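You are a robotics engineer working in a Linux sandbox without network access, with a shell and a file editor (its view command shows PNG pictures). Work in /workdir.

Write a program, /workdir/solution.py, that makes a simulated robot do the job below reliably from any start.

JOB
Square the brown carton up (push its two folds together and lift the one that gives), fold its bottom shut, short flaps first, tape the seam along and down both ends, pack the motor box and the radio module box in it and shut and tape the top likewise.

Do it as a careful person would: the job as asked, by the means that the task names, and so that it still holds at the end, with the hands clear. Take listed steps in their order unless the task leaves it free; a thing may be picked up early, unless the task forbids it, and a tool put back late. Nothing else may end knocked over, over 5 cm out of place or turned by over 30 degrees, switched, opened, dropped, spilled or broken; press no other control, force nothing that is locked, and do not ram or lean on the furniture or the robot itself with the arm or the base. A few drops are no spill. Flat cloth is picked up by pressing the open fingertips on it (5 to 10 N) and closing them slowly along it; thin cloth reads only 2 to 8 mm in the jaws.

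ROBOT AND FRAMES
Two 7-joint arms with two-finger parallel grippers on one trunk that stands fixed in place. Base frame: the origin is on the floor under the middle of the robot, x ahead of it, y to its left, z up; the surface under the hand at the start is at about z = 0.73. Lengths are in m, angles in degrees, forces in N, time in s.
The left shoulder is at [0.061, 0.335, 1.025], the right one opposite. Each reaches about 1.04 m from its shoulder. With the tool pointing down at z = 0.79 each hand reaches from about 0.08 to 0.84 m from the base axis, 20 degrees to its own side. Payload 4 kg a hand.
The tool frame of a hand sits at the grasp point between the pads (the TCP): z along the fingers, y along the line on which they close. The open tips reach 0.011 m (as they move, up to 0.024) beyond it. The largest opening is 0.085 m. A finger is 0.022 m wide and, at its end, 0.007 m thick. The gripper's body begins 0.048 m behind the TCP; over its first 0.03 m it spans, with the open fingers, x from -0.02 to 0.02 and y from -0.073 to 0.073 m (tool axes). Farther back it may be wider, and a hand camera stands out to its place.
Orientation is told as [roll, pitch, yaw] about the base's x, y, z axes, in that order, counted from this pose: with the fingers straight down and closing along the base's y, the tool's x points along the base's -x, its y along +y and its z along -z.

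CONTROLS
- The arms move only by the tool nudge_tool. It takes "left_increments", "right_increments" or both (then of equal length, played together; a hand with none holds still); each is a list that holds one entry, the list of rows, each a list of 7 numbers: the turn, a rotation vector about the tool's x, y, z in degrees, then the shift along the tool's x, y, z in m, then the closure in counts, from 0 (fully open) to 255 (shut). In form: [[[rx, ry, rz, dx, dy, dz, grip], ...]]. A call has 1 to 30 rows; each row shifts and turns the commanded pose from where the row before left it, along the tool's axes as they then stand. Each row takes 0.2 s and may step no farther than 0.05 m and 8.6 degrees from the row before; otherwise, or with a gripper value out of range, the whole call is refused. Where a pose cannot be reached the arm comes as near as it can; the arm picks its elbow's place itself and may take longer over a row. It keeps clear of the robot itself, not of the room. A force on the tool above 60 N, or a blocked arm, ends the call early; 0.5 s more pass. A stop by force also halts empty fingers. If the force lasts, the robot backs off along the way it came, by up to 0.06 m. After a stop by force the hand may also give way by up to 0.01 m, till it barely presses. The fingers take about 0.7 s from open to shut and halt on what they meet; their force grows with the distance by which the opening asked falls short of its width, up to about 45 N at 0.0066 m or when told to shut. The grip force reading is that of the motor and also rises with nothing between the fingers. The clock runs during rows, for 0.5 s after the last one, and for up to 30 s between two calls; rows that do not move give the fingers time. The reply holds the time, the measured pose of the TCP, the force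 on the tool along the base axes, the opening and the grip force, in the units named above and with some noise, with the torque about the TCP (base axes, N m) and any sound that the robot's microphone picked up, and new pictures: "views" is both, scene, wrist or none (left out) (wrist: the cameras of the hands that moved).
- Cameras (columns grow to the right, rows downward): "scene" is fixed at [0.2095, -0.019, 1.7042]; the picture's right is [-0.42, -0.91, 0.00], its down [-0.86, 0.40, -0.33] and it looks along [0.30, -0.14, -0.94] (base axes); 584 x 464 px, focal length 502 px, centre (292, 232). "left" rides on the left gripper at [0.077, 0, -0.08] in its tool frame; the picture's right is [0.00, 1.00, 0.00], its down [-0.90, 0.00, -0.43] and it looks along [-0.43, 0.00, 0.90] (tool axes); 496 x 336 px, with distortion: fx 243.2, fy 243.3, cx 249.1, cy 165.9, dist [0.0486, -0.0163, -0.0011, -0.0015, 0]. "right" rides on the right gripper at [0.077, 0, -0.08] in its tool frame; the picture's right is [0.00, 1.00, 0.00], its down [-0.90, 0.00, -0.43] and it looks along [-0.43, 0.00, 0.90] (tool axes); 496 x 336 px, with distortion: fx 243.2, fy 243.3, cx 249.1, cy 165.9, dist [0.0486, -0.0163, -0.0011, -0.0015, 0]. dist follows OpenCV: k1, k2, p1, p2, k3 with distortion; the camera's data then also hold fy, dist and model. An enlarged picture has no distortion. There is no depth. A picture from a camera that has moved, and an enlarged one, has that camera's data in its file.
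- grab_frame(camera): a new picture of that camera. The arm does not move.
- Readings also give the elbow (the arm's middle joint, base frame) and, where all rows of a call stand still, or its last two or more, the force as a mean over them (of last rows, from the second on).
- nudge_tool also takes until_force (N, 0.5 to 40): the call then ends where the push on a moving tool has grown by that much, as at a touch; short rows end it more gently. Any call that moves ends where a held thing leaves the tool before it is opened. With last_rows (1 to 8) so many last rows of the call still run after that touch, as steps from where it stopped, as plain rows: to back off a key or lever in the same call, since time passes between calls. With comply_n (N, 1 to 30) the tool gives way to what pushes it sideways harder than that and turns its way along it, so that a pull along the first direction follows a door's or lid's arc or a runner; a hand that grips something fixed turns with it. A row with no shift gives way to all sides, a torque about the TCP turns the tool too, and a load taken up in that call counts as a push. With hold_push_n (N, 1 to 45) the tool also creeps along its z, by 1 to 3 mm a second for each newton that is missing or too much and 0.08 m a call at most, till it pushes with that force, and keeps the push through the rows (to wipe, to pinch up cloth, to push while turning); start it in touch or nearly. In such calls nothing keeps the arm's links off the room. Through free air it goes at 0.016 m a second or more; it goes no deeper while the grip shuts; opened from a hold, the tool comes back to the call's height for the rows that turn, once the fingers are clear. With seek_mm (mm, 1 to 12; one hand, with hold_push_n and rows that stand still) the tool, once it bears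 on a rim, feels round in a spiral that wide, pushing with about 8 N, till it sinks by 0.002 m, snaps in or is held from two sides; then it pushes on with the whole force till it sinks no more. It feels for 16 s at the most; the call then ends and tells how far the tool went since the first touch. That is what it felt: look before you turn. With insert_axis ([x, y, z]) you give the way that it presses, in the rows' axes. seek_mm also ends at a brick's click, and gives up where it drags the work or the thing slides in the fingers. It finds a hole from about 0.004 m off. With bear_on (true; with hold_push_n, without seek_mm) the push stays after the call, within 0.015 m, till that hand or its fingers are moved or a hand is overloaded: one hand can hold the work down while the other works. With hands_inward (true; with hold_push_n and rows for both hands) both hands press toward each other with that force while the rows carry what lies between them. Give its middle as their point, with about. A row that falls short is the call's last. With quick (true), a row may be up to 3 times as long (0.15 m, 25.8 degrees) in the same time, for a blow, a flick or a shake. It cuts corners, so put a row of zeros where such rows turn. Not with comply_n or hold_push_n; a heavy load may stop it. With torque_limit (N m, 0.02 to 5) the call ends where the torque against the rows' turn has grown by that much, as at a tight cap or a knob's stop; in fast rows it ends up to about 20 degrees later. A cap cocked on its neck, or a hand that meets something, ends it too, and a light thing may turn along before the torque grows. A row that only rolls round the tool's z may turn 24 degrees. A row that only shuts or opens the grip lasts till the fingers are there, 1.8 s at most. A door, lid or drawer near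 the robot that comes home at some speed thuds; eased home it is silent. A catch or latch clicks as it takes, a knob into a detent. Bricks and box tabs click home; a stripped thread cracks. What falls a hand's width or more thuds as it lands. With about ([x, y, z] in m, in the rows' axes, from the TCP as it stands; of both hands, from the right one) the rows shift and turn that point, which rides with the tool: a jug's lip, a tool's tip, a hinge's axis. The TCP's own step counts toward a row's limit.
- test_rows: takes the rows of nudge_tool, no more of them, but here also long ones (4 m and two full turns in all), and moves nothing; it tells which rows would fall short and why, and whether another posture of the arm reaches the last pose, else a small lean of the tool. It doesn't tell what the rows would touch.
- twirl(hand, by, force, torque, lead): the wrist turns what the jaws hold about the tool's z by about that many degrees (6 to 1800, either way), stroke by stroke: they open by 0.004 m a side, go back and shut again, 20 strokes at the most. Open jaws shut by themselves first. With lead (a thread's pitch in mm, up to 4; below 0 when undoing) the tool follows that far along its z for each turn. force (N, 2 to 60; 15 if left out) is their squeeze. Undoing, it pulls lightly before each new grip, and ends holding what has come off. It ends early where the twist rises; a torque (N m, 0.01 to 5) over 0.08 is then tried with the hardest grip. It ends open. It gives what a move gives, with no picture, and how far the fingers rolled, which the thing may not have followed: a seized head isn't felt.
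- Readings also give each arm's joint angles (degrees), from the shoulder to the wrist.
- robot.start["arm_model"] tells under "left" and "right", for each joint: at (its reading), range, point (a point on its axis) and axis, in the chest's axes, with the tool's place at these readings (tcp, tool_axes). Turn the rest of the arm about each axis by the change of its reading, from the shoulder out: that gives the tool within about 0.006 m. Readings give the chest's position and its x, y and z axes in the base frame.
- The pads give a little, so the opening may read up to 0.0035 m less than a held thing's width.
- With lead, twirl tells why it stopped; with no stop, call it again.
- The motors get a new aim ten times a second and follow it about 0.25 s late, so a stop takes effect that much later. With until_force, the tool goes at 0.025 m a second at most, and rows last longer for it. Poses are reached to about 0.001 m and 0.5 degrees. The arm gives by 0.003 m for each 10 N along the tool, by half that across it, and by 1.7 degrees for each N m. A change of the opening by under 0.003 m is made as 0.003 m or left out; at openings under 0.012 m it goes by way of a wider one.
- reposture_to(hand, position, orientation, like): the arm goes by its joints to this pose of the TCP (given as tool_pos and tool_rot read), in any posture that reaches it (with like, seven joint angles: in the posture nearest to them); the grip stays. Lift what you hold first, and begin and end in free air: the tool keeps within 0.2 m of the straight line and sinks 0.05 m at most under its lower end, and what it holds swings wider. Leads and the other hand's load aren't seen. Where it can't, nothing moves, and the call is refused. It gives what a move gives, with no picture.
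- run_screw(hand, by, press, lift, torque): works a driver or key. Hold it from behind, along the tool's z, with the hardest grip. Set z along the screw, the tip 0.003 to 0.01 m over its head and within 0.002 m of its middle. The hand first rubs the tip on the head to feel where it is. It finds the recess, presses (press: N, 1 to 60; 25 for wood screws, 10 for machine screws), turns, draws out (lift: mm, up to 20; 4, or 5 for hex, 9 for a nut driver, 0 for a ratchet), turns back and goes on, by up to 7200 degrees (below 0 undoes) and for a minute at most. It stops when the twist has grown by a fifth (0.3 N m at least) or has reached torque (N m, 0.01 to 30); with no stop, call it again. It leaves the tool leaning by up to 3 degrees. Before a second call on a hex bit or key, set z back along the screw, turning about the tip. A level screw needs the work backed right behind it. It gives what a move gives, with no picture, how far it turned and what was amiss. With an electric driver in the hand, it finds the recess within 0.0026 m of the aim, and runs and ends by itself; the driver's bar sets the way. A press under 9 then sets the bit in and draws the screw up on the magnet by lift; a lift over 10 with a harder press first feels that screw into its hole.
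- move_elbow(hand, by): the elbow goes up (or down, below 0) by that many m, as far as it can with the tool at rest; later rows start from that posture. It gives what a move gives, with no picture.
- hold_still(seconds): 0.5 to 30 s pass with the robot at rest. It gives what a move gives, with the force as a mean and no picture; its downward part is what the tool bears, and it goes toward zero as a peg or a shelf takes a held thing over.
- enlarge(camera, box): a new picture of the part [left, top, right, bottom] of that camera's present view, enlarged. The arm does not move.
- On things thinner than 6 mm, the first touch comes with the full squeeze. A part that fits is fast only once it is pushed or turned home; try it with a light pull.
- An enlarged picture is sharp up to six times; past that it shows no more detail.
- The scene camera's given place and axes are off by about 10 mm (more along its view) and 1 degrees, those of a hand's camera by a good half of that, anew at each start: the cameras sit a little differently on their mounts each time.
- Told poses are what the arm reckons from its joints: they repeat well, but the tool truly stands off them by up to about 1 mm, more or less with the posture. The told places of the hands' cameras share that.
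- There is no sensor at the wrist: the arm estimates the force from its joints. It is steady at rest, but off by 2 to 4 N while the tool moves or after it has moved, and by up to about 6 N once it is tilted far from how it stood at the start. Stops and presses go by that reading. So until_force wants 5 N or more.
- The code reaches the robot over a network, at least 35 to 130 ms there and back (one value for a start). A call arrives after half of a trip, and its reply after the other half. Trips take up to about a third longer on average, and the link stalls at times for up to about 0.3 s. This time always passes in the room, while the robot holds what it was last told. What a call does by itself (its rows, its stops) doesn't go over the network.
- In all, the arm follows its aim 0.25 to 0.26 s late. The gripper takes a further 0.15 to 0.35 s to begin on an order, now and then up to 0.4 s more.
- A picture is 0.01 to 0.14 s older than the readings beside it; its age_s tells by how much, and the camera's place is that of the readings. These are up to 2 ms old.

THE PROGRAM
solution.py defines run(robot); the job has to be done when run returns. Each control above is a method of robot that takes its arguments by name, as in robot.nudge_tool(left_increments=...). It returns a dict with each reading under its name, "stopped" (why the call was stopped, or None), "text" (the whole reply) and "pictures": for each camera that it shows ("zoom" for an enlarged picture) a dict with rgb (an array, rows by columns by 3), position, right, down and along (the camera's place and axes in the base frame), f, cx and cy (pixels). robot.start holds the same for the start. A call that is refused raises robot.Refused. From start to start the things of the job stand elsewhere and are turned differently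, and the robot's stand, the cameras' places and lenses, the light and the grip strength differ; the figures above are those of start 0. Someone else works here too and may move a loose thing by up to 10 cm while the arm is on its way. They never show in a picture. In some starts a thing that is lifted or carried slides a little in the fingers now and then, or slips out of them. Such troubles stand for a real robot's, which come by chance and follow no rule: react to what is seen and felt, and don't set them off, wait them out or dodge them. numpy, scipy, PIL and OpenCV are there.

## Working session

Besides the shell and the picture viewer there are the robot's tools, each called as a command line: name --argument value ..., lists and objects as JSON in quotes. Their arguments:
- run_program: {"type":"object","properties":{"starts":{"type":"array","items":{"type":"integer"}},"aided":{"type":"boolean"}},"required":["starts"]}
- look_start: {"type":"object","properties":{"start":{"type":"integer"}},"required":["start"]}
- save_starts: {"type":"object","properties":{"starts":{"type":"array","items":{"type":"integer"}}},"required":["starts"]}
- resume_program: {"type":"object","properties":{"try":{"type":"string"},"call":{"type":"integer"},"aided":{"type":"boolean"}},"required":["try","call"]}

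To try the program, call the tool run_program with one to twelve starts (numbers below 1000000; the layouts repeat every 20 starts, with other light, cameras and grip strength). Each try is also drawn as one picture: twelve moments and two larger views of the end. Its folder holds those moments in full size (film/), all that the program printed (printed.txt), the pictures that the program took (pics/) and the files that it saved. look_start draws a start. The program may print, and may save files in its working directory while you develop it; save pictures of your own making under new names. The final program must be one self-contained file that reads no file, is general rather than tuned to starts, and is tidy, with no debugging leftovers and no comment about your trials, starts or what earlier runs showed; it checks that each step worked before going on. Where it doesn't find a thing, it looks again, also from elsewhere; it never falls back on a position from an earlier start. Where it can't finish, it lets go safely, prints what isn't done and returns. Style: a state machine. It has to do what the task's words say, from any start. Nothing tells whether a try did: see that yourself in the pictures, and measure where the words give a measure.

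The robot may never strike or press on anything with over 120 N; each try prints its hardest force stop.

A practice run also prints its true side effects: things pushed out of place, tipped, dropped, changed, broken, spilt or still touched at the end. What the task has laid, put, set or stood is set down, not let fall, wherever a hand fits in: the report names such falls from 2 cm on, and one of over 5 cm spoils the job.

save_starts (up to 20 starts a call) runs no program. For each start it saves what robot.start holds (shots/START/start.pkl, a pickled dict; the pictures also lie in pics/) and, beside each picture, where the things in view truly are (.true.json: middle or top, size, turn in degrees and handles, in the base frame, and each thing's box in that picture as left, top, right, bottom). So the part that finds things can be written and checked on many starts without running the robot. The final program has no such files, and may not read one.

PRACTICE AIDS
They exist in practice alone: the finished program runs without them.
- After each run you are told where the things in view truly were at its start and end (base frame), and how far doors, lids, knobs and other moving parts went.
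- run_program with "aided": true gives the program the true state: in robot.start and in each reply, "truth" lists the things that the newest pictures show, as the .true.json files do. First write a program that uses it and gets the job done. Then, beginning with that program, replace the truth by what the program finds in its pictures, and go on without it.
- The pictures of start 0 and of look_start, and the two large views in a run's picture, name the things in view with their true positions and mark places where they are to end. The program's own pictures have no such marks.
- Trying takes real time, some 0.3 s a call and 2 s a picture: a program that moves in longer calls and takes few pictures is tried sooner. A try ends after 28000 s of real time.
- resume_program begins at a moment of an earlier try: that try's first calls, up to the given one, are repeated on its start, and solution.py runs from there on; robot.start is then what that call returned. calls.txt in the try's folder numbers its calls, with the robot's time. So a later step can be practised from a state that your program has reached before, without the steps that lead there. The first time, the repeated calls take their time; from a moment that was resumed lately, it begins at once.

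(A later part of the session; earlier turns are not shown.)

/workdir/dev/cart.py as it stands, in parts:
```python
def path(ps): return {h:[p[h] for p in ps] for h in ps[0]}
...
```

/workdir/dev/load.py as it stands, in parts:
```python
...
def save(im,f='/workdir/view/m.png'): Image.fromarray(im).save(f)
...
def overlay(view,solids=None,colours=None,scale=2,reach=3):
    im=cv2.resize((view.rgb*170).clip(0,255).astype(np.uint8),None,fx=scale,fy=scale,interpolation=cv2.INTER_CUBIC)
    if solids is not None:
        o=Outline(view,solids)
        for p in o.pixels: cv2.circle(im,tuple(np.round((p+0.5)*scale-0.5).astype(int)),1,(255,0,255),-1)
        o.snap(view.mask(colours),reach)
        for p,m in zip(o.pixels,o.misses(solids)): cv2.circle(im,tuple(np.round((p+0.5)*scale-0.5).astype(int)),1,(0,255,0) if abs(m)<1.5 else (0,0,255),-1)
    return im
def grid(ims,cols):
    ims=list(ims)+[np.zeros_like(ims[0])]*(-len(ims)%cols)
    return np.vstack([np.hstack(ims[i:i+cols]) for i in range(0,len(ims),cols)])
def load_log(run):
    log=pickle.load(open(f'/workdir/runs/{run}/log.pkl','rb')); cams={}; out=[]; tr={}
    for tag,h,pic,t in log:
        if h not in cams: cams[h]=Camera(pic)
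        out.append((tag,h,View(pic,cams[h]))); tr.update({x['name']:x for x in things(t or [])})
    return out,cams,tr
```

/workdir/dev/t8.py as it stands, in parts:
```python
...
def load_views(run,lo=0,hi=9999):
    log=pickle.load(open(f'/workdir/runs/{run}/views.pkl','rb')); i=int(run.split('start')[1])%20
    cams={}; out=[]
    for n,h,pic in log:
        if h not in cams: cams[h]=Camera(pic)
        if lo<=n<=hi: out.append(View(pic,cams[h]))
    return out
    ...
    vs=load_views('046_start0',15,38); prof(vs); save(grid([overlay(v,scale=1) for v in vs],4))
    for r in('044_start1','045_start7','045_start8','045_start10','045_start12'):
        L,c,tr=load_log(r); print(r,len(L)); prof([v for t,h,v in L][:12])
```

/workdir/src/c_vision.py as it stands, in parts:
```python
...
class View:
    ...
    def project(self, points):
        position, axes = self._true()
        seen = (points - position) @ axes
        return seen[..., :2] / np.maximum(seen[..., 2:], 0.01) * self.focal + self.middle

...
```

View /workdir/view/m.png

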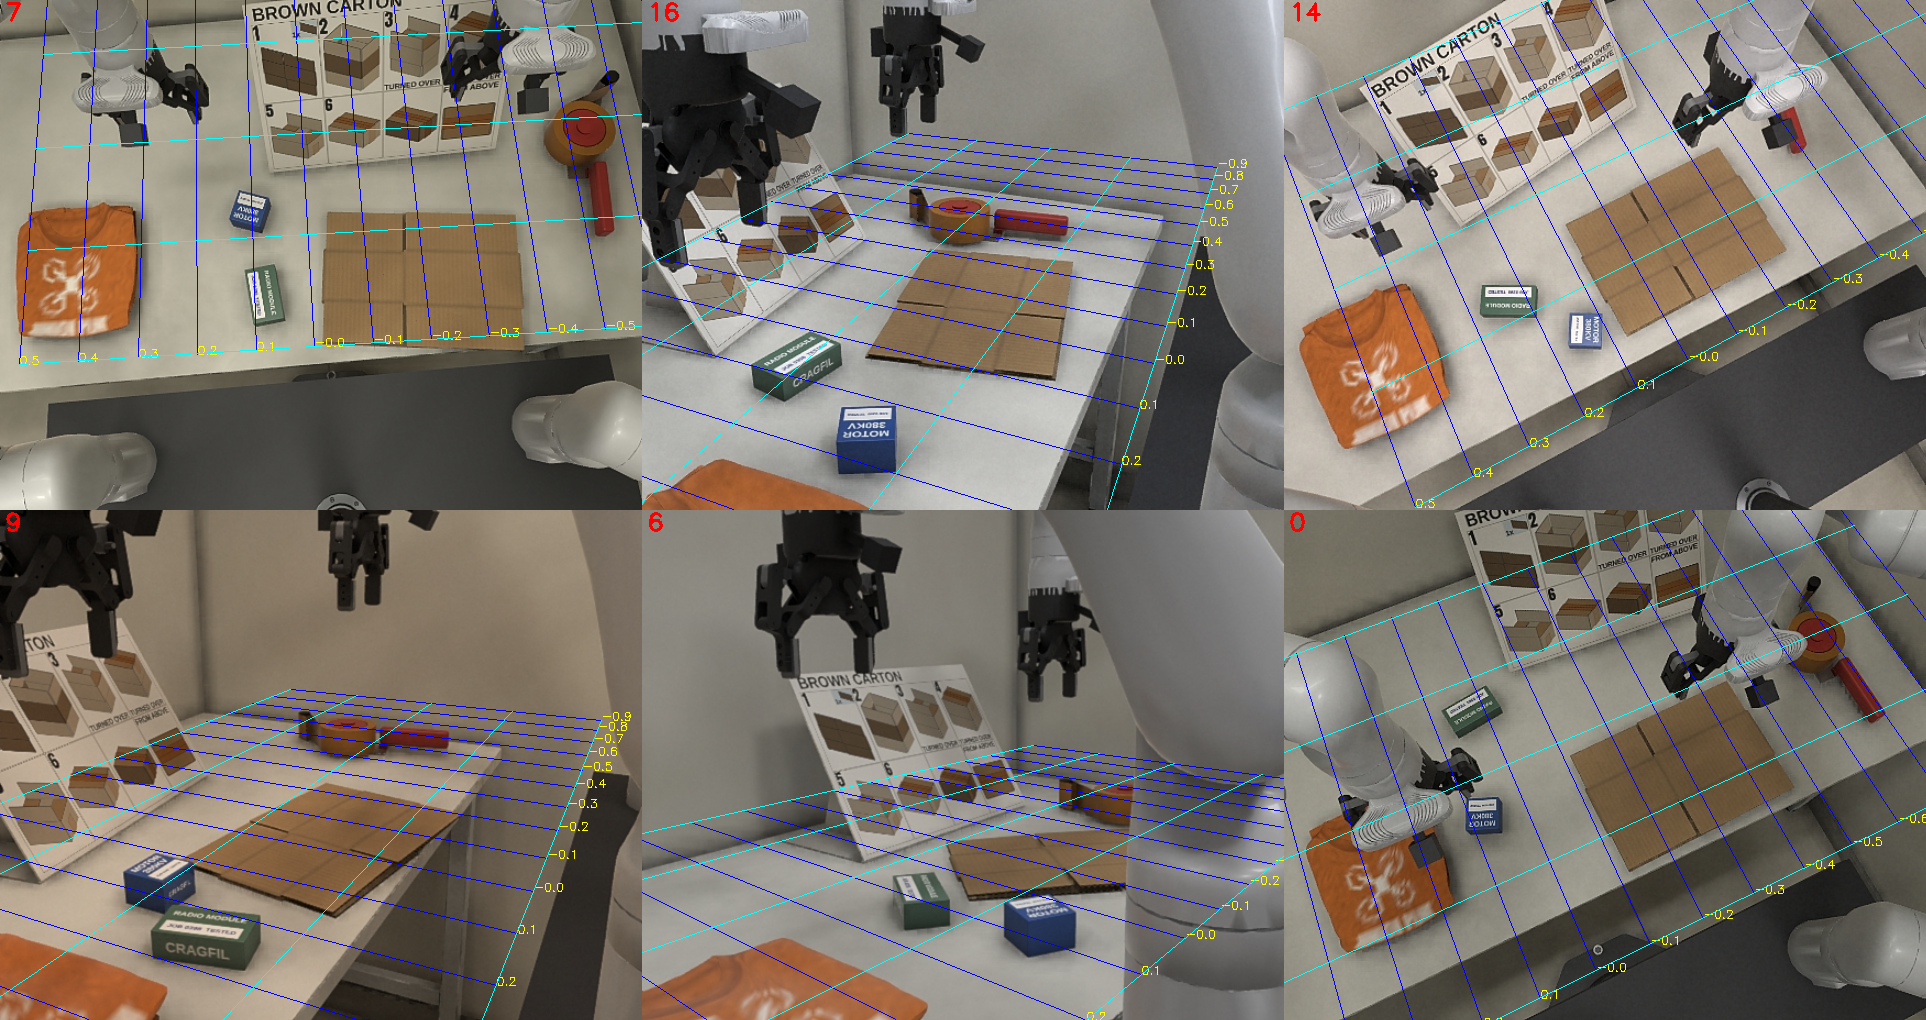

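```bash
cd /workdir; python3 - <<'E'
import sys; sys.path.insert(0,'dev')
from t8 import *
ims=[]
def draw(v):
    im=np.ascontiguousarray(overlay(v,scale=2))
    for y in np.arange(-1.3,-0.5,0.1):
        P=np.array([[x,y,0] for x in np.linspace(-0.3,0.6,10)]); p=v.project(P)*2
        cv2.polylines(im,[p.astype(np.int32)],False,(0,0,255),1)
        for q in p[::2]: cv2.putText(im,f'{y:.1f}',tuple(q.astype(int)),0,0.4,(255,255,0))
    return im
vs=load_views('050_start0',0,24); ims+=[draw(vs[3]),draw(vs[7])]
L,c,tr=load_log('045_start7'); r=[v for t,h,v in L if h=='right']; ims+=[draw(r[0]),draw(r[1])]
save(grid(ims,2))
E
```

```text
(no output)
```

View /workdir/view/m.png

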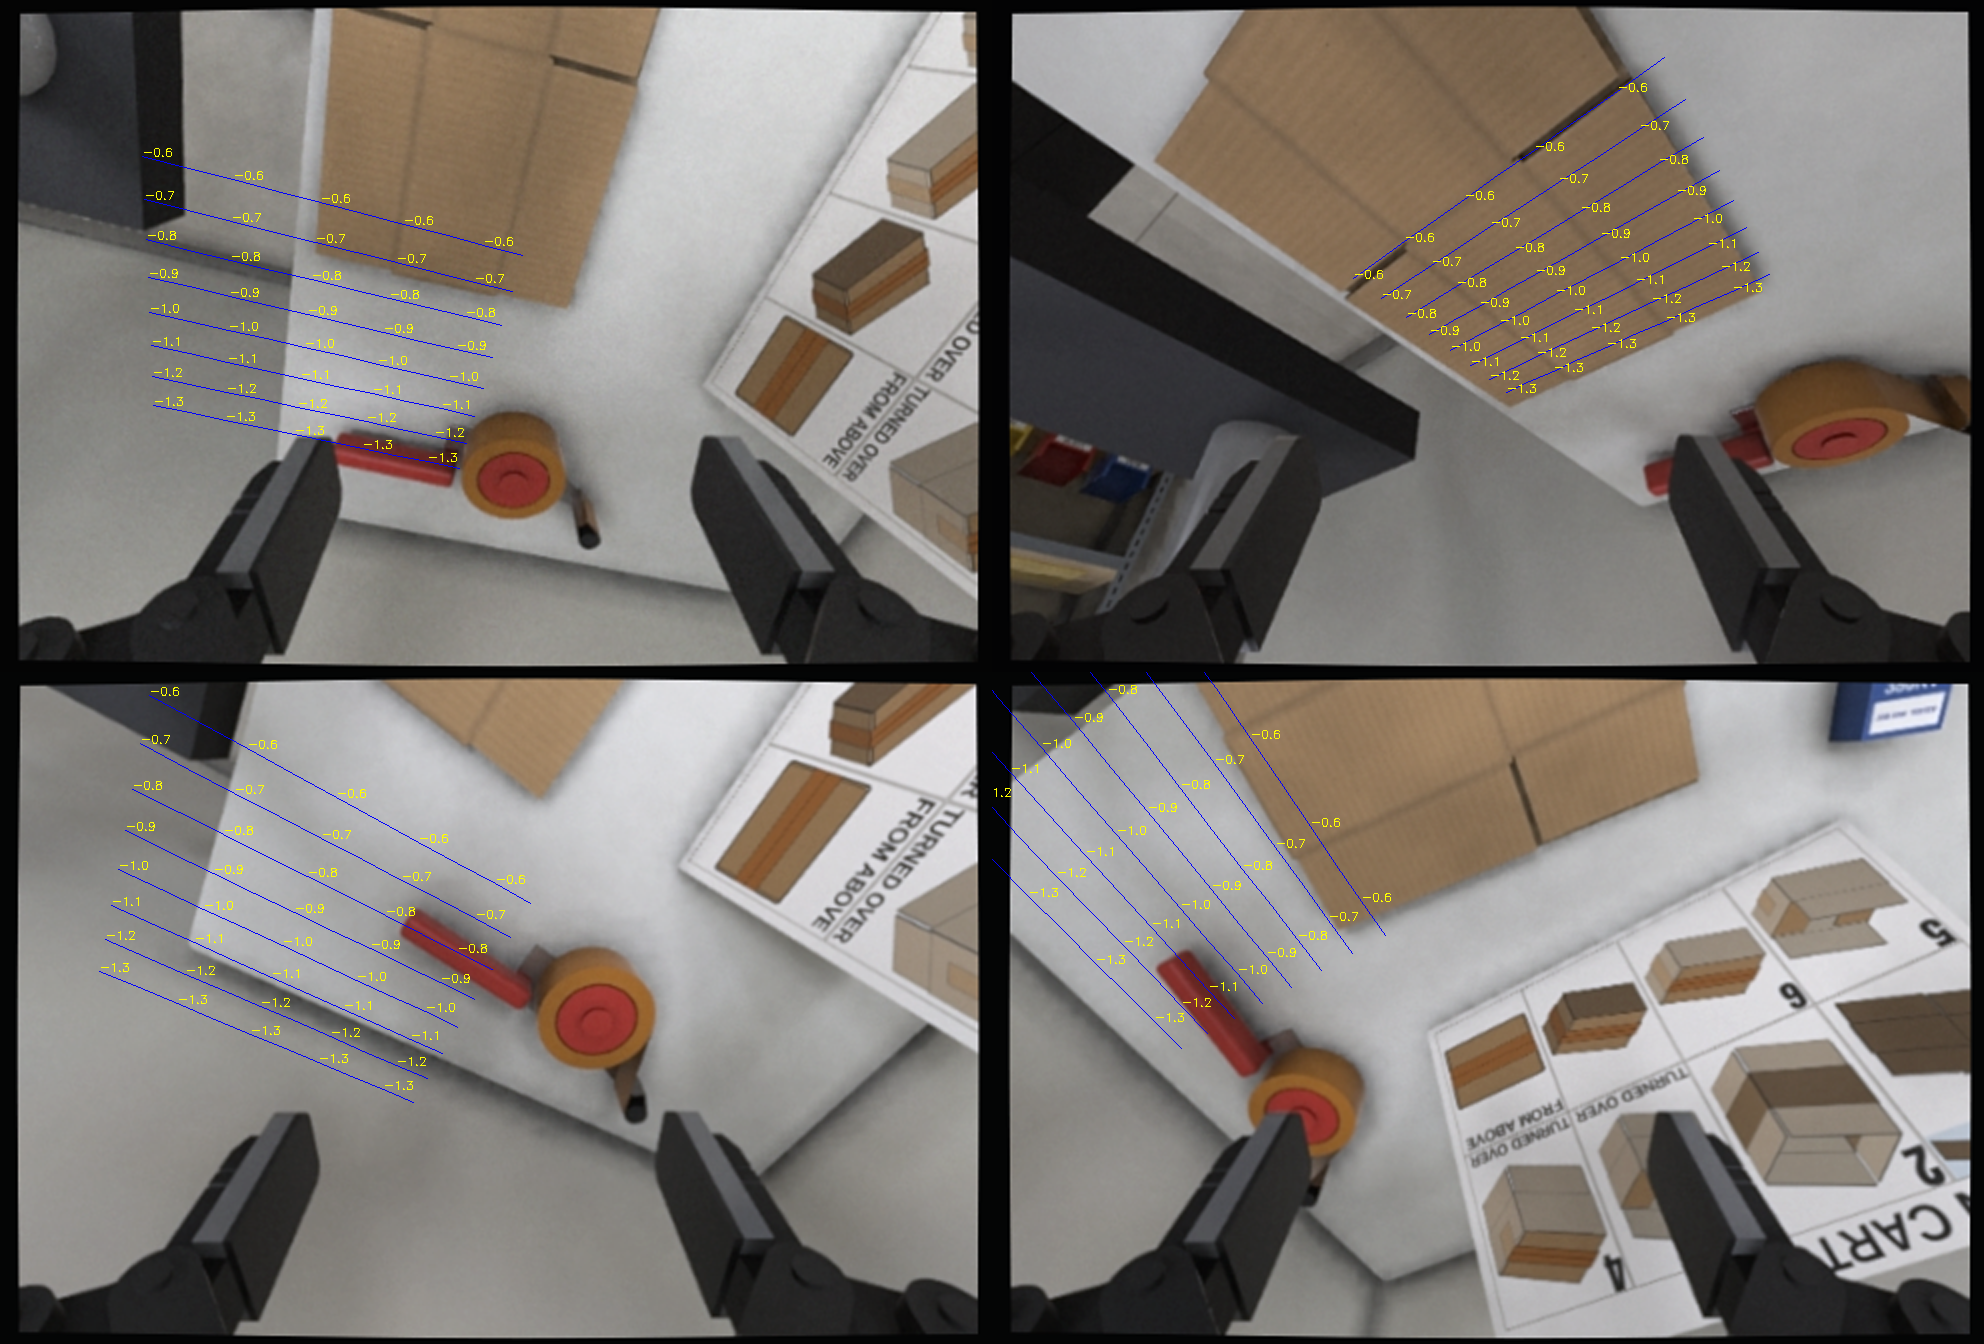

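```bash
cd /workdir && ls && ls src dev && wc -l src/*.py && cat mk.sh last.sh && cat src/a_head.py src/b_arms.py
```

```text
__pycache__
b.sh
dev
last.sh
mk.sh
mont.py
pics
runs
shots
solution.py
src
start0
tools.py
view
dev:
c2.py
c3.py
cart.py
col.py
collect.py
dry.py
e1.py
e10.py
e11.py
e12.py
e13.py
e14.py
e15.py
e16.py
e17.py
e2.py
e3.py
e4.py
e5.py
e6.py
e7.py
e8.py
e9.py
gun.py
hook.py
ik.py
layouts.py
lib.py
load.py
off.py
st.py
t1.py
t2.py
t3.py
t4.py
t5.py
t6.py
t7.py
t8.py
t9.py
tail.py
x.py

src:
a_head.py
b_arms.py
c_vision.py
d_models.py
e_poses.py
f_bench.py
g_job.py
  108 src/a_head.py
  236 src/b_arms.py
  202 src/c_vision.py
  178 src/d_models.py
   98 src/e_poses.py
  162 src/f_bench.py
  455 src/g_job.py
 1439 total
#!/bin/bash
cd /workdir; cat src/*.py "$@" > solution.py; python3 -m py_compile solution.py
#!/bin/bash
ls -d /workdir/runs/* | tail -1
"""Erect a carton, tape its bottom, pack two boxes in it and tape its top.

The job is a state machine (class Job). Each state looks at what it will handle, acts,
checks the outcome and names the next state. Things are located by fitting simple solids to
their outlines in the pictures of the hand cameras. Lengths are in m, angles in degrees.
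"""
import collections
import itertools
import math
import re
from enum import Enum, auto
from typing import Callable, NamedTuple

import cv2
import numpy as np
from scipy.optimize import least_squares
from scipy.spatial.transform import Rotation

X, Y, Z = np.eye(3)
SIDE = {"left": 1, "right": -1}
TABLE = 0.73


class Setback(Exception):
    """A step went wrong in a way that another try may mend."""


# ------------------------------------------------------------------------------- geometry

def vec(*values):
    return np.array(values, float)


def unit(v):
    return v / np.linalg.norm(v)


def sind(angle):
    return np.sin(np.radians(angle))


def cosd(angle):
    return np.cos(np.radians(angle))


def wrap(angle, period=360):
    return (angle + period / 2) % period - period / 2


def heading(angle):
    return vec(cosd(angle), sind(angle), 0)


def bearing(v):
    return math.degrees(math.atan2(v[1], v[0]))


def at_height(point, z):
    return vec(point[0], point[1], z)


def spin(axis, angle):
    return Rotation.from_rotvec(unit(axis) * angle, degrees=True).as_matrix()


def frame(z, x):
    """Axes with this z, and with their x as near to the given one as can be."""
    z = unit(z)
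    x = unit(x - z * (x @ z))
    return np.column_stack([x, np.cross(z, x), z])


def turn_between(start, end):
    """The rotation vector, in the axes of start, that turns them into end."""
    return Rotation.from_matrix(start.T @ end).as_rotvec(degrees=True)


def turned(axes, rotation_vector):
    return axes @ Rotation.from_rotvec(rotation_vector, degrees=True).as_matrix()


class Place(NamedTuple):
    """A point with level axes: e points along the yaw, n to the left of it."""
    centre: np.ndarray
    yaw: float

    @property
    def e(self):
        return heading(self.yaw)

    @property
    def n(self):
        return heading(self.yaw + 90)

    def at(self, along, across, up=0.0):
        return self.centre + along * self.e + across * self.n + up * Z

    def local(self, points):
        return (points - self.centre) @ spin(Z, self.yaw)

    def level(self, z):
        return Place(at_height(self.centre, z), self.yaw)

    def near(self, other, distance, angle):
        return (np.linalg.norm((self.centre - other.centre)[:2]) < distance
                and abs(wrap(self.yaw - other.yaw)) < angle)


# ----------------------------------------------------------------------------------- arms

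OPEN, SHUT = 0.0853, 0.0
UPPER_ARM, FOREARM, HAND = 0.4207, 0.3145, 0.3095
NEAREST_WRIST, FARTHEST_WRIST, LEAST_LEAN = 0.27, 0.715, 12
TOOL_AT_REST = np.diag([-1.0, 1.0, -1.0])
CAMERA_IN_TOOL = vec(0.077, 0, -0.08)
BACK_AND_UP = unit(Z - X)


class Pose(NamedTuple):
    """The grasp point of a hand, the tool's axes and the opening of the jaws."""
    point: np.ndarray
    axes: np.ndarray
    width: float

    @property
    def wrist(self):
        return self.point - HAND * self.axes[:, 2]

    def shifted(self, shift):
        return self._replace(point=self.point + shift)

    def level(self, z):
        return self._replace(point=at_height(self.point, z))

    def opened(self, width):
        return self._replace(width=width)


def fingertip(width):
    """How far the fingertips reach beyond the grasp point at this opening."""
    return math.sqrt(0.057 ** 2 - (width / 2 - 0.006) ** 2) - 0.0327


def leaning(out, lean=0.0):
    """Fingers down, with the camera on the side out and the wrist leaning that way."""
    return frame(-Z * cosd(lean) - out * sind(lean), out)


def touching(point, normal, axes, width):
    """The pose whose fingertips just touch a surface at this point."""
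    stand_off = 0.011 * abs(axes[:, 0] @ normal) + (width / 2 + 0.007) * abs(axes[:, 1] @ normal)
    return Pose(point + stand_off * normal - fingertip(width) * axes[:, 2], axes, width)


def viewing(target, out, slant, distance):
    """The pose whose camera sees the target, clear of the fingers, from the side out."""
    axes = leaning(out, slant - 12)
    eye = target + distance * (out * sind(slant) + Z * cosd(slant))
    return Pose(eye - axes @ CAMERA_IN_TOOL, axes, OPEN)


def both(poses_of):
    return {hand: poses_of(hand) for hand in SIDE}


class Arms:
    """Turns poses into rows, follows the robot's replies and plans moves through free air."""

    def __init__(self, robot):
        self.robot = robot
        self.reading = robot.start
        self.shoulder = both(lambda hand: vec(*robot.start["chest position"])
                             + robot.start["arm_model"][hand]["point"][1])
        self.aim = both(self.measured)
        self.carrying = {}  # for each hand that holds a thing, the pose in which to put it back
        self.astray = False  # whether a stop may have left the robot with other aims than these
        self.heard = []
        self.evasion = lambda hand, pose: 0.0

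    def measured(self, hand):
        turn = Rotation.from_euler("xyz", self.reading[hand + "_tool_rot"], degrees=True)
        return Pose(vec(*self.reading[hand + "_tool_pos"]), turn.as_matrix() @ TOOL_AT_REST,
                    self.reading[hand + "_grip_width"])

    def force(self, hand):
        return vec(*self.reading[hand + "_ft_force"])

    def lag(self, hand):
        """How far the hand stands off its aim."""
        return self.measured(hand).point - self.aim[hand].point

    def reach(self, hand, pose):
        return np.linalg.norm(pose.wrist - self.shoulder[hand])

    def within_reach(self, hand, pose):
        """The pose, moved until the arm neither stretches nor folds to its end."""
        wrist = pose.wrist - self.shoulder[hand]
        return pose.shifted(unit(wrist) * np.clip(np.linalg.norm(wrist), NEAREST_WRIST, FARTHEST_WRIST) - wrist)

    def at_ease(self, hand, pose, share=1.0):
        """The pose, moved outward until the upper arm does not stand on end, or by a share of that."""
        wrist = pose.wrist - self.shoulder[hand]
        elbow_out, elbow_up = UPPER_ARM * sind(LEAST_LEAN), UPPER_ARM * cosd(LEAST_LEAN)
        least = elbow_out + math.sqrt(max(0, FOREARM ** 2 - (wrist[2] - elbow_up) ** 2))
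        outward = at_height(wrist, 0) * max(0, least / np.linalg.norm(wrist[:2]) - 1)
        return self.within_reach(hand, pose.shifted(share * outward))

    def move(self, paths, step=0.04, turn=8.0, rest=0, touch=None):
        """Take each hand through its poses, in step; tell whether a touch ended the move."""
        rows = self._rows({hand: path if isinstance(path, list) else [path]
                           for hand, path in paths.items()}, step, turn)
        rows += rows[-1:] * rest
        limits = {"until_force": touch} if touch else {}
        for _ in range(len(rows) + 10):
            self._play(rows[:30], limits)
            stop, aims = self.reading["stopped"], dict(self.aim)
            shortfall = re.search(r"short by ([\d.]+) m and ([\d.]+) degrees", self.reading["text"])
            if not stop and not shortfall:
                rows = rows[30:]
                if not rows:
                    return False
                continue
            self._aim_as_measured()
            self.astray = True
            if not stop:
                if float(shortfall[1]) > 0.004 or float(shortfall[2]) > 2:
                    raise Setback("an arm could not follow its path")
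                rows = rows[29:] or rows[-1:]
                if len(rows) == 1:
                    return False
            elif "held thing left" in stop:
                if self.carrying.pop(re.search(r"(left|right) hand", stop)[1], None):
                    raise Setback("a thing slipped out of the fingers")
                rows = rows[int(re.search(r"row (\d+)", stop)[1]) - 1:]
            elif touch:
                return True
            else:
                raise Setback("an arm was stopped: " + stop)
            rows = self._rows(both(lambda hand: [row.get(hand, aims[hand]) for row in rows]),
                              1.01 * step, 1.01 * turn)
        raise Setback("a move was interrupted again and again")

    def grip(self, hand, width):
        self.move({hand: self.aim[hand].opened(width)}, rest=3)
        return self.measured(hand).width

    def travel(self, goals):
        """Go to each goal through free air, rolling the tool the way round that the wrist allows."""
        paths = {}
        for hand, goal in goals.items():
            path = self._way(hand, self.within_reach(hand, goal))
            needed = vec(*(self.evasion(hand, pose) for pose in path))
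            ramps = needed - 0.025 * np.abs(np.arange(len(path)) - np.arange(len(path))[:, None])
            paths[hand] = [self.within_reach(hand, pose.shifted(way * BACK_AND_UP))
                           for pose, way in zip(path, ramps.max(axis=1))]
        self.move(paths, step=0.048, turn=8.4, rest=1)
        if self.astray and all(np.linalg.norm(self.force(hand)) < 7 for hand in SIDE):
            self._aim_as_measured()
            self.astray = False
            self.move({hand: path[-1] for hand, path in paths.items()})

    def tangled(self, hand):
        """Whether the arm has wound itself far from the posture that the moves are planned for."""
        joints = vec(*self.reading[hand + "_joint angles"])
        return joints[1] < -10 or joints[5] < 0 or np.abs(joints[[0, 2]]).max() > 120

    def untangle(self, hand):
        pose = self.aim[hand]
        self.reading = self.robot.reposture_to(
            hand=hand, position=pose.point.tolist(),
            orientation=Rotation.from_matrix(pose.axes @ TOOL_AT_REST).as_euler("xyz", degrees=True).tolist(),
            like=(self.posture(hand, pose) * np.resize([SIDE[hand], 1], 7)).tolist())

    def rise(self, height, hands=SIDE):
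        """Lift the hands straight up, where they are lower than this."""
        self.move({hand: self.within_reach(hand, self.aim[hand].level(max(height, self.aim[hand].point[2])))
                   for hand in hands}, step=0.025)

    def _aim_as_measured(self):
        self.aim = both(lambda hand: self.measured(hand).opened(self.aim[hand].width))

    def _rows(self, paths, step, turn):
        rows, last = [], {hand: self.aim[hand] for hand in paths}
        for index in range(max(map(len, paths.values()))):
            goal = {hand: path[min(index, len(path) - 1)] for hand, path in paths.items()}
            shifts = {hand: goal[hand].point - last[hand].point for hand in paths}
            turns = {hand: turn_between(last[hand].axes, goal[hand].axes) for hand in paths}
            count = math.ceil(max(0.5, *(np.linalg.norm(shifts[hand]) / step for hand in paths),
                                  *(np.linalg.norm(turns[hand]) / turn for hand in paths)))
            for share in np.arange(1, count + 1) / count:
                rows.append({hand: Pose(last[hand].point + share * shifts[hand],
                                        turned(last[hand].axes, share * turns[hand]),
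                                        goal[hand].width) for hand in paths})
            last = goal
        return rows

    def _play(self, rows, limits):
        increments, aim = {hand: [] for hand in rows[0]}, dict(self.aim)
        for row in rows:
            for hand, pose in row.items():
                last = aim[hand]
                aim[hand] = pose = pose.opened(last.width) if hand in self.carrying else pose
                increments[hand].append(turn_between(last.axes, pose.axes).tolist()
                                        + ((pose.point - last.point) @ last.axes).tolist()
                                        + [int(np.clip(round(255 * (1 - pose.width / OPEN)), 0, 255))])
        self.reading = self.robot.nudge_tool(
            **{hand + "_increments": [steps] for hand, steps in increments.items()}, **limits)
        self.aim = aim
        for sounds in re.findall(r"^heard: (.*)", self.reading["text"], re.M):
            self.heard += sounds.split(", ")

    def posture(self, hand, pose):
        """The joint angles for a pose with the elbow up, counted as for the left arm."""
        wrist = self.within_reach(hand, pose).wrist - self.shoulder[hand]
        reach = np.linalg.norm(wrist)
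        along = (UPPER_ARM ** 2 - FOREARM ** 2 + reach ** 2) / (2 * reach)
        line = frame(wrist, Z + 0.25 * SIDE[hand] * Y)
        elbow = along * line[:, 2] + math.sqrt(UPPER_ARM ** 2 - along ** 2) * line[:, 0]
        upper, fore = frame(elbow, wrist), frame(wrist - elbow, -elbow)
        tool = pose.axes @ np.diag([-1.0, -1.0, 1.0])
        first, last = (Rotation.from_matrix(turn).as_euler("ZYZ", degrees=True)
                       for turn in (upper, fore.T @ tool))
        return vec(-first[0], first[1], first[2], np.linalg.norm(turn_between(upper, fore)), *last)

    def _way(self, hand, goal, count=24):
        start = self.aim[hand]
        axis = np.cross(start.axes[:, 2], goal.axes[:, 2]) + 1e-9 * X
        swing = math.degrees(math.acos(np.clip(start.axes[:, 2] @ goal.axes[:, 2], -1, 1)))
        roll = turn_between(spin(axis, swing) @ start.axes, goal.axes)[2]

        def poses(total_roll, number):
            return [self.at_ease(hand, Pose(
                start.point + share * (goal.point - start.point),
                spin(axis, share * swing) @ start.axes @ spin(Z, share * total_roll), goal.width),
                min(1, 5 * share, 5 - 5 * share)) for share in np.linspace(0, 1, number + 1)]

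        rolls = np.unwrap([self.posture(hand, pose)[6] for pose in poses(roll, count)], period=360)
        now = SIDE[hand] * self.reading[hand + "_joint angles"][6]
        end = now + wrap(rolls[0] - now) / 2 + rolls[-1] - rolls[0]
        roll -= 360 * round(end / 360)
        distance = np.linalg.norm(goal.point - start.point)
        return poses(roll, math.ceil(max(1, math.hypot(roll, swing) / 7.9, distance / 0.039)))[1:]
```

```bash
cd /workdir && cat src/e_poses.py src/f_bench.py
```

```text
# ---------------------------------------------------------------------------------- poses

def pressing_poses(flat, height):
    """Closed fingertips on the flat carton, far enough apart to steer it."""
    return both(lambda hand: touching(flat.at(-SIDE[hand] * 0.09, 0, 0.011 + height), Z,
                                      leaning(heading(SIDE[hand] * 60), 8), SHUT))


def squaring_poses(flat, angle, back=0.0):
    """The right hand bars one fold; the left one straddles the other, raised by this angle."""
    squeeze = np.interp(angle, [0, 1, 2, 4, 6, 8, 10, 20, 30, 50, 70], [2, 14, 22, 27, 27, 18, 14, 8, 5, 3, 2])
    squeeze = squeeze / 1000 - back

    lean, width, wall = 20, 0.04, 2 * HALF_LENGTH
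    fold = flat.at(0.03 - wall * cosd(angle) - CARD * sind(angle), 0,
                   CARD + wall * sind(angle) - CARD * cosd(angle) * (angle > 0))
    height = (TABLE + wall * sind(angle) - width * sind(lean)
              + np.interp(angle, [0, 10, 45, 80, 110], [0.0175, 0.015, 0.005, 0.003, 0.005]))
    under = max(0, fold[2] - height) * min(sind(lean) / cosd(lean), cosd(angle) / sind(max(angle, 1)))
    axes = frame(-Z * cosd(lean) + flat.e * sind(lean), flat.n)
    lifter = (at_height(fold + (under + squeeze) * flat.e, height) - fingertip(width) * axes[:, 2]
              + width / 2 * (flat.e * cosd(lean) + Z * sind(lean)))

    bar_lean, bar_width = np.interp(angle, [40, 85], [0, 24]), 0.0485
    rise = 0.002 + 0.022 * sind(bar_lean)
    along = 0.17 + CARD * angle / 90 - squeeze - (angle > 40) * (rise - CARD) * cosd(angle) / sind(max(angle, 30))
    bar_axes = leaning(flat.e, bar_lean)
    bar = flat.at(along, 0, rise) + 0.011 * bar_axes[:, 0] - fingertip(bar_width) * bar_axes[:, 2]
    return {"left": Pose(lifter, axes, width), "right": Pose(bar, bar_axes, bar_width)}


def pinching_poses(place, angle, gap):
    """Closed fingertips against both long walls, turned by this angle about the line between them."""
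    camera_side = spin(place.n, angle) @ place.e

    def pose(hand):
        out = SIDE[hand] * place.n
        axes = spin(camera_side, SIDE[hand] * 24 * cosd(angle)) @ frame(-out, camera_side)
        return touching(place.centre + (HALF_WIDTH + CARD + gap) * out, out, axes, SHUT)
    return both(pose)


def on_flap(hinge, out, angle, radius):
    """A point on the outer face of a flap that is folded by this angle, and the normal there."""
    normal = out * cosd(angle) + Z * sind(angle)
    return hinge + radius * (Z * cosd(angle) - out * sind(angle)) + 0.002 * normal, normal


def short_flap_pose(top, hand, angle):
    """The left hand folds the far flap, the right hand the near one."""
    out = SIDE[hand] * top.e
    axes = (spin(out, -np.interp(angle, [0, 70, 130], [22, 8, 4]))
            @ leaning(out, np.interp(angle, [60, 125], [14, 8])))
    radius = np.interp(angle, [60, 125], [0.05, 0.045])
    return touching(*on_flap(top.at(SIDE[hand] * 0.102, 0, -0.0055), out, angle, radius), axes, SHUT)


def long_flap_pose(top, hand, angle):
    out = SIDE[hand] * top.n
    radius = np.interp(angle, [0, 45, 80], [0.064, 0.046, 0.042])
    return touching(*on_flap(top.at(0, SIDE[hand] * 0.072, -0.0015), out, angle, radius),
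                    leaning(out, 30), OPEN)


def keeping_pose(top, height):
    """One finger on each short flap."""
    return touching(top.at(0, 0.03, height), Z, leaning(top.n), OPEN)


def straddling_pose(top, height):
    """One finger on each long flap, at the near end of the seam."""
    return touching(top.at(-0.075, 0, height), Z, frame(-Z * cosd(10) + top.e * sind(10), top.e), 0.06)


def steadying_pose(top, height, across=0.053):
    """Both fingers on the left long flap, clear of the tape."""
    return touching(top.at(0.02, across, height), Z, leaning(top.n, 30), OPEN)


def gun_pose(top, along, up, slope, across=0.0):
    """The gun's roller at this point, with its handle rising toward the robot by the slope."""
    axes = frame(top.n, top.e * cosd(slope) - Z * sind(slope))
    return Pose(top.at(along, across, up) - axes @ ROLLER, axes, SHUT)


def rolling_pose(top, along, up, facing, slope, force):
    """The aim that presses the roller on a point of the carton with this force, as the arm gives."""
    normal = top.e * cosd(facing) + Z * sind(facing)
    pose = gun_pose(top, along, up, slope).shifted(ROLLER_RADIUS * normal)
    swing = np.cross(top.n, pose.axes @ ROLLER)
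    return pose.shifted(-force * (vec(0.0011, 0.0011, 0.0005) * normal + 0.05 * (swing @ normal) * swing))


def paths_of(poses):
    """From a list of poses for both hands to a list for each hand."""
    return {hand: [entry[hand] for entry in poses] for hand in poses[0]}


# ---------------------------------------------------------------------------------- bench

LEAFLET_HALF_WIDTH, LEAFLET_HEIGHT, LEAFLET_LEAN = 0.21, 0.265, 30
CLOTH_HEIGHT = 0.045
END_WALL = HALF_LENGTH + 0.004
TAPE_LEG = 0.058
FAR_SLOPE, NEAR_SLOPE = 92, 32
# Balls (x, y, z, radius) that cover a hand and the gun in it, in the tool's axes.
HAND_BALLS = np.array([(0, 0, 0, 0.03), (0, 0.05, -0.06, 0.025), (0, -0.05, -0.06, 0.025),
                       (0.077, 0, -0.08, 0.03), (0, 0, -0.13, 0.046), (0, 0, -HAND, 0.06)])
GUN_BALLS = np.array([(*ROLL, ROLL_RADIUS + 0.005), (*ROLLER, 0.03)])


def balls_of(pose, balls=HAND_BALLS):
    return np.column_stack([pose.point + balls[:, :3] @ pose.axes.T, balls[:, 3]])


def landmarks(views):
    """Points in space that show in two of the views."""
    sift, points = cv2.SIFT_create(contrastThreshold=0.02), [np.zeros((0, 3))]
    marks = [sift.detectAndCompute((160 * view.light).clip(0, 255).astype(np.uint8), 1 - view.hidden)
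             for view in views]
    for first, second in itertools.combinations(range(len(views)), 2):
        if min(len(marks[first][0]), len(marks[second][0])) < 10:
            continue
        matches = [best for best, other in cv2.BFMatcher().knnMatch(marks[first][1], marks[second][1], k=2)
                   if best.distance < 0.75 * other.distance]
        if len(matches) < 4:
            continue
        eye, rays = views[first].rays(np.array([marks[first][0][m.queryIdx].pt for m in matches]))
        other_eye, others = views[second].rays(np.array([marks[second][0][m.trainIdx].pt for m in matches]))
        normals = np.cross(rays, others)
        parallax = np.linalg.norm(normals, axis=1) + 1e-9
        depth = np.sum(np.cross(other_eye - eye, others) * normals, axis=1) / parallax ** 2
        meeting = (np.abs(normals @ (other_eye - eye)) < 0.004 * parallax) & (parallax > 0.2) & (depth > 0.1)
        points.append((eye + rays * depth[:, None])[meeting])
    return np.vstack(points)


class Bench:
    """What stands in the way on the table, and the places that this leaves for the work."""

    def __init__(self, views, shoulders, carton):
        self.shoulders = shoulders
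        self.edge = self._find_edge(views)
        self.leaflet, self.leaflet_half_width = self._find_leaflet(views)
        self.cloth = self._find_cloth(views, carton)
        self.flat_place = self._plan_flat_place()
        self._wrists, self._balls = self._work_envelope()
        self.site = max((Place(vec(x, y, TABLE), yaw) for x in np.arange(0.3, 0.6, 0.01)
                         for y in np.arange(-0.2, 0.25, 0.02) for yaw in (10, 15, 20, 25)),
                        key=lambda site: min(self.margin(site), 0.04) - 0.0003 * abs(site.yaw - 17)
                        - 0.03 * np.linalg.norm(site.centre - self.flat_place.centre))

    @staticmethod
    def _find_edge(views):
        """The x at which the views most often turn bright: the table's front edge."""
        xs = np.arange(0.12, 0.42, 0.004)
        grid = np.array([[[(x + y * sind(skew), y, TABLE) for x in xs] for y in np.arange(-0.45, 0.45, 0.02)]
                         for skew in range(-2, 3)])
        votes = 0
        for view in views:
            pixels = view.project(grid)
            bare = view.sample(view.hidden | view.mask(("card",)), pixels, 1) == 0
            light = np.where(bare, view.sample(view.light, pixels), np.nan)
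            votes += np.sum(light[..., 3:] > np.maximum(1.08 * light[..., :-3], 0.7), axis=1)
        return xs[votes.max(axis=0).argmax()] + 0.006

    @staticmethod
    def _find_cloth(views, carton):
        """The least and the greatest x and y of the clothes that lie to the left of the carton."""
        rims = [patch.rim for view in views for patch in view.patches(("orange",), TABLE + 0.03)
                if patch.area > 0.006 and patch.middle[1] > carton.centre[1] + 0.2]
        return np.percentile(np.vstack(rims), [2, 98], axis=0) if rims else None

    @staticmethod
    def _find_leaflet(views):
        """The middle of the foot of the leaflet that leans back behind the work, and its half width."""
        points = landmarks(views)
        height = points[:, 2] - TABLE
        feet = (points - np.outer(height, X * sind(LEAFLET_LEAN) / cosd(LEAFLET_LEAN) + Z))[
            (height > 0.03) & (height < LEAFLET_HEIGHT) & (points[:, 0] > 0.45)]

        def on_line(place):
            return np.abs(place.local(feet)[:, 0]) < 0.01

        line = max((Place(vec(x, 0, TABLE), yaw) for x in np.arange(0.45, 0.95, 0.005)
                    for yaw in range(-20, 21, 2)), key=lambda place: on_line(place).sum())
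        along, across, _ = line.local(feet[on_line(line)]).T
        if len(across) < 40:
            raise Setback("the leaflet was not found")
        right, left = np.percentile(across, [1, 99])
        unseen = max(0, 2 * LEAFLET_HALF_WIDTH - 0.03 - (left - right))
        return Place(line.at(np.median(along), (left + right) / 2), line.yaw), LEAFLET_HALF_WIDTH + unseen / 2

    def clearance(self, balls):
        """The least distance of these balls from the leaflet and the cloth."""
        along, across, up = self.leaflet.local(balls[:, :3]).T
        distance = np.max([up * sind(LEAFLET_LEAN) - along * cosd(LEAFLET_LEAN), up - LEAFLET_HEIGHT,
                           np.abs(across) - self.leaflet_half_width], axis=0)
        if self.cloth is not None:
            beside = np.maximum(self.cloth[0] - balls[:, :2], balls[:, :2] - self.cloth[1]).max(axis=1)
            distance = np.minimum(distance, np.maximum(beside, up - CLOTH_HEIGHT))
        return np.min(distance - balls[:, 3])

    def evasion(self, pose, with_gun):
        """How far a hand in this pose has to give way, back and up, to pass clear of things."""
        balls = balls_of(pose, np.vstack([HAND_BALLS, GUN_BALLS]) if with_gun else HAND_BALLS)
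        return next(way for way in np.arange(0, 1, 0.005)
                    if self.clearance(balls + way * np.append(BACK_AND_UP, 0)) > 0.015)

    def drawn_back(self, place, points, gap):
        """The place, moved toward the robot until these points of it clear what stands behind."""
        for _ in range(40):
            balls = np.column_stack([placed([points], place)[0], np.zeros(len(points))])
            if self.clearance(balls) > gap:
                break
            place = place._replace(centre=place.centre - 0.005 * X)
        return place

    def _plan_flat_place(self):
        y = 0.1 if self.cloth is None else min(0.1, self.cloth[0, 1] - 0.26)
        rim = np.array([(along, 0.12, 0) for along in np.linspace(-0.17, 0.17, 9)])
        return self.drawn_back(Place(vec(max(0.46, self.edge + 0.15), y, TABLE), -90), rim, 0.025)

    def _work_envelope(self):
        """Wrists and balls of the poses that limit where the standing carton can be worked on."""
        wrists, balls = both(lambda hand: []), []
        for upright, height in TOP.items():
            top = Place(height * Z, 0)
            gun = [gun_pose(top, 0.135, 0.08, FAR_SLOPE), gun_pose(top, 0.128, -TAPE_LEG, FAR_SLOPE),
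                   gun_pose(top, -0.125, -TAPE_LEG, NEAR_SLOPE), gun_pose(top, -0.125, 0, NEAR_SLOPE)]
            pinch = paths_of([pinching_poses(Place(0.82 * Z, 0), 0, 0.03),
                              pinching_poses(Place(0.89 * Z, 0), 90, 0.0)])
            poses = {"left": pinch["left"] + [short_flap_pose(top, "left", -25).shifted(0.04 * Z)],
                     "right": pinch["right"] + gun}
            for hand in SIDE:
                wrists[hand] += [pose.wrist for pose in poses[hand]]
                balls += [balls_of(pose) for pose in poses[hand]]
            balls += [balls_of(pose, GUN_BALLS) for pose in gun]
        return both(lambda hand: np.array(wrists[hand])), np.vstack(balls)

    def margin(self, site):
        """By how much the work on a carton at this place stays within reach and clear of things."""
        ground = site.level(0)
        reach = np.concatenate([np.linalg.norm(placed([self._wrists[hand]], ground)[0] - self.shoulders[hand],
                                               axis=1) for hand in SIDE])
        balls = np.column_stack([placed([self._balls[:, :3]], ground)[0], self._balls[:, 3]])
        near_corner = min(site.at(-END_WALL, side * HALF_WIDTH)[0] for side in (1, -1))
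        return min(reach.min() - 0.245, 0.728 - reach.max(), self.clearance(balls),
                   near_corner - self.edge + 0.005)

    def parking_spot(self, taken):
        """A free place for a box, to the left of the work and near the left shoulder."""
        def free(point):
            return (self.clearance(np.array([(*point, 0.07)])) > 0
                    and all(np.linalg.norm((point - other)[:2]) > 0.115 for other in taken))
        spots = [vec(x, y, TABLE) for x in np.arange(max(0.38, self.edge + 0.1), 0.8, 0.01)
                 for y in self.flat_place.centre[1] + np.arange(0.3, 0.5, 0.01)]
        return Place(min(filter(free, spots), key=lambda point: np.linalg.norm(point - self.shoulders["left"])), 0)
```

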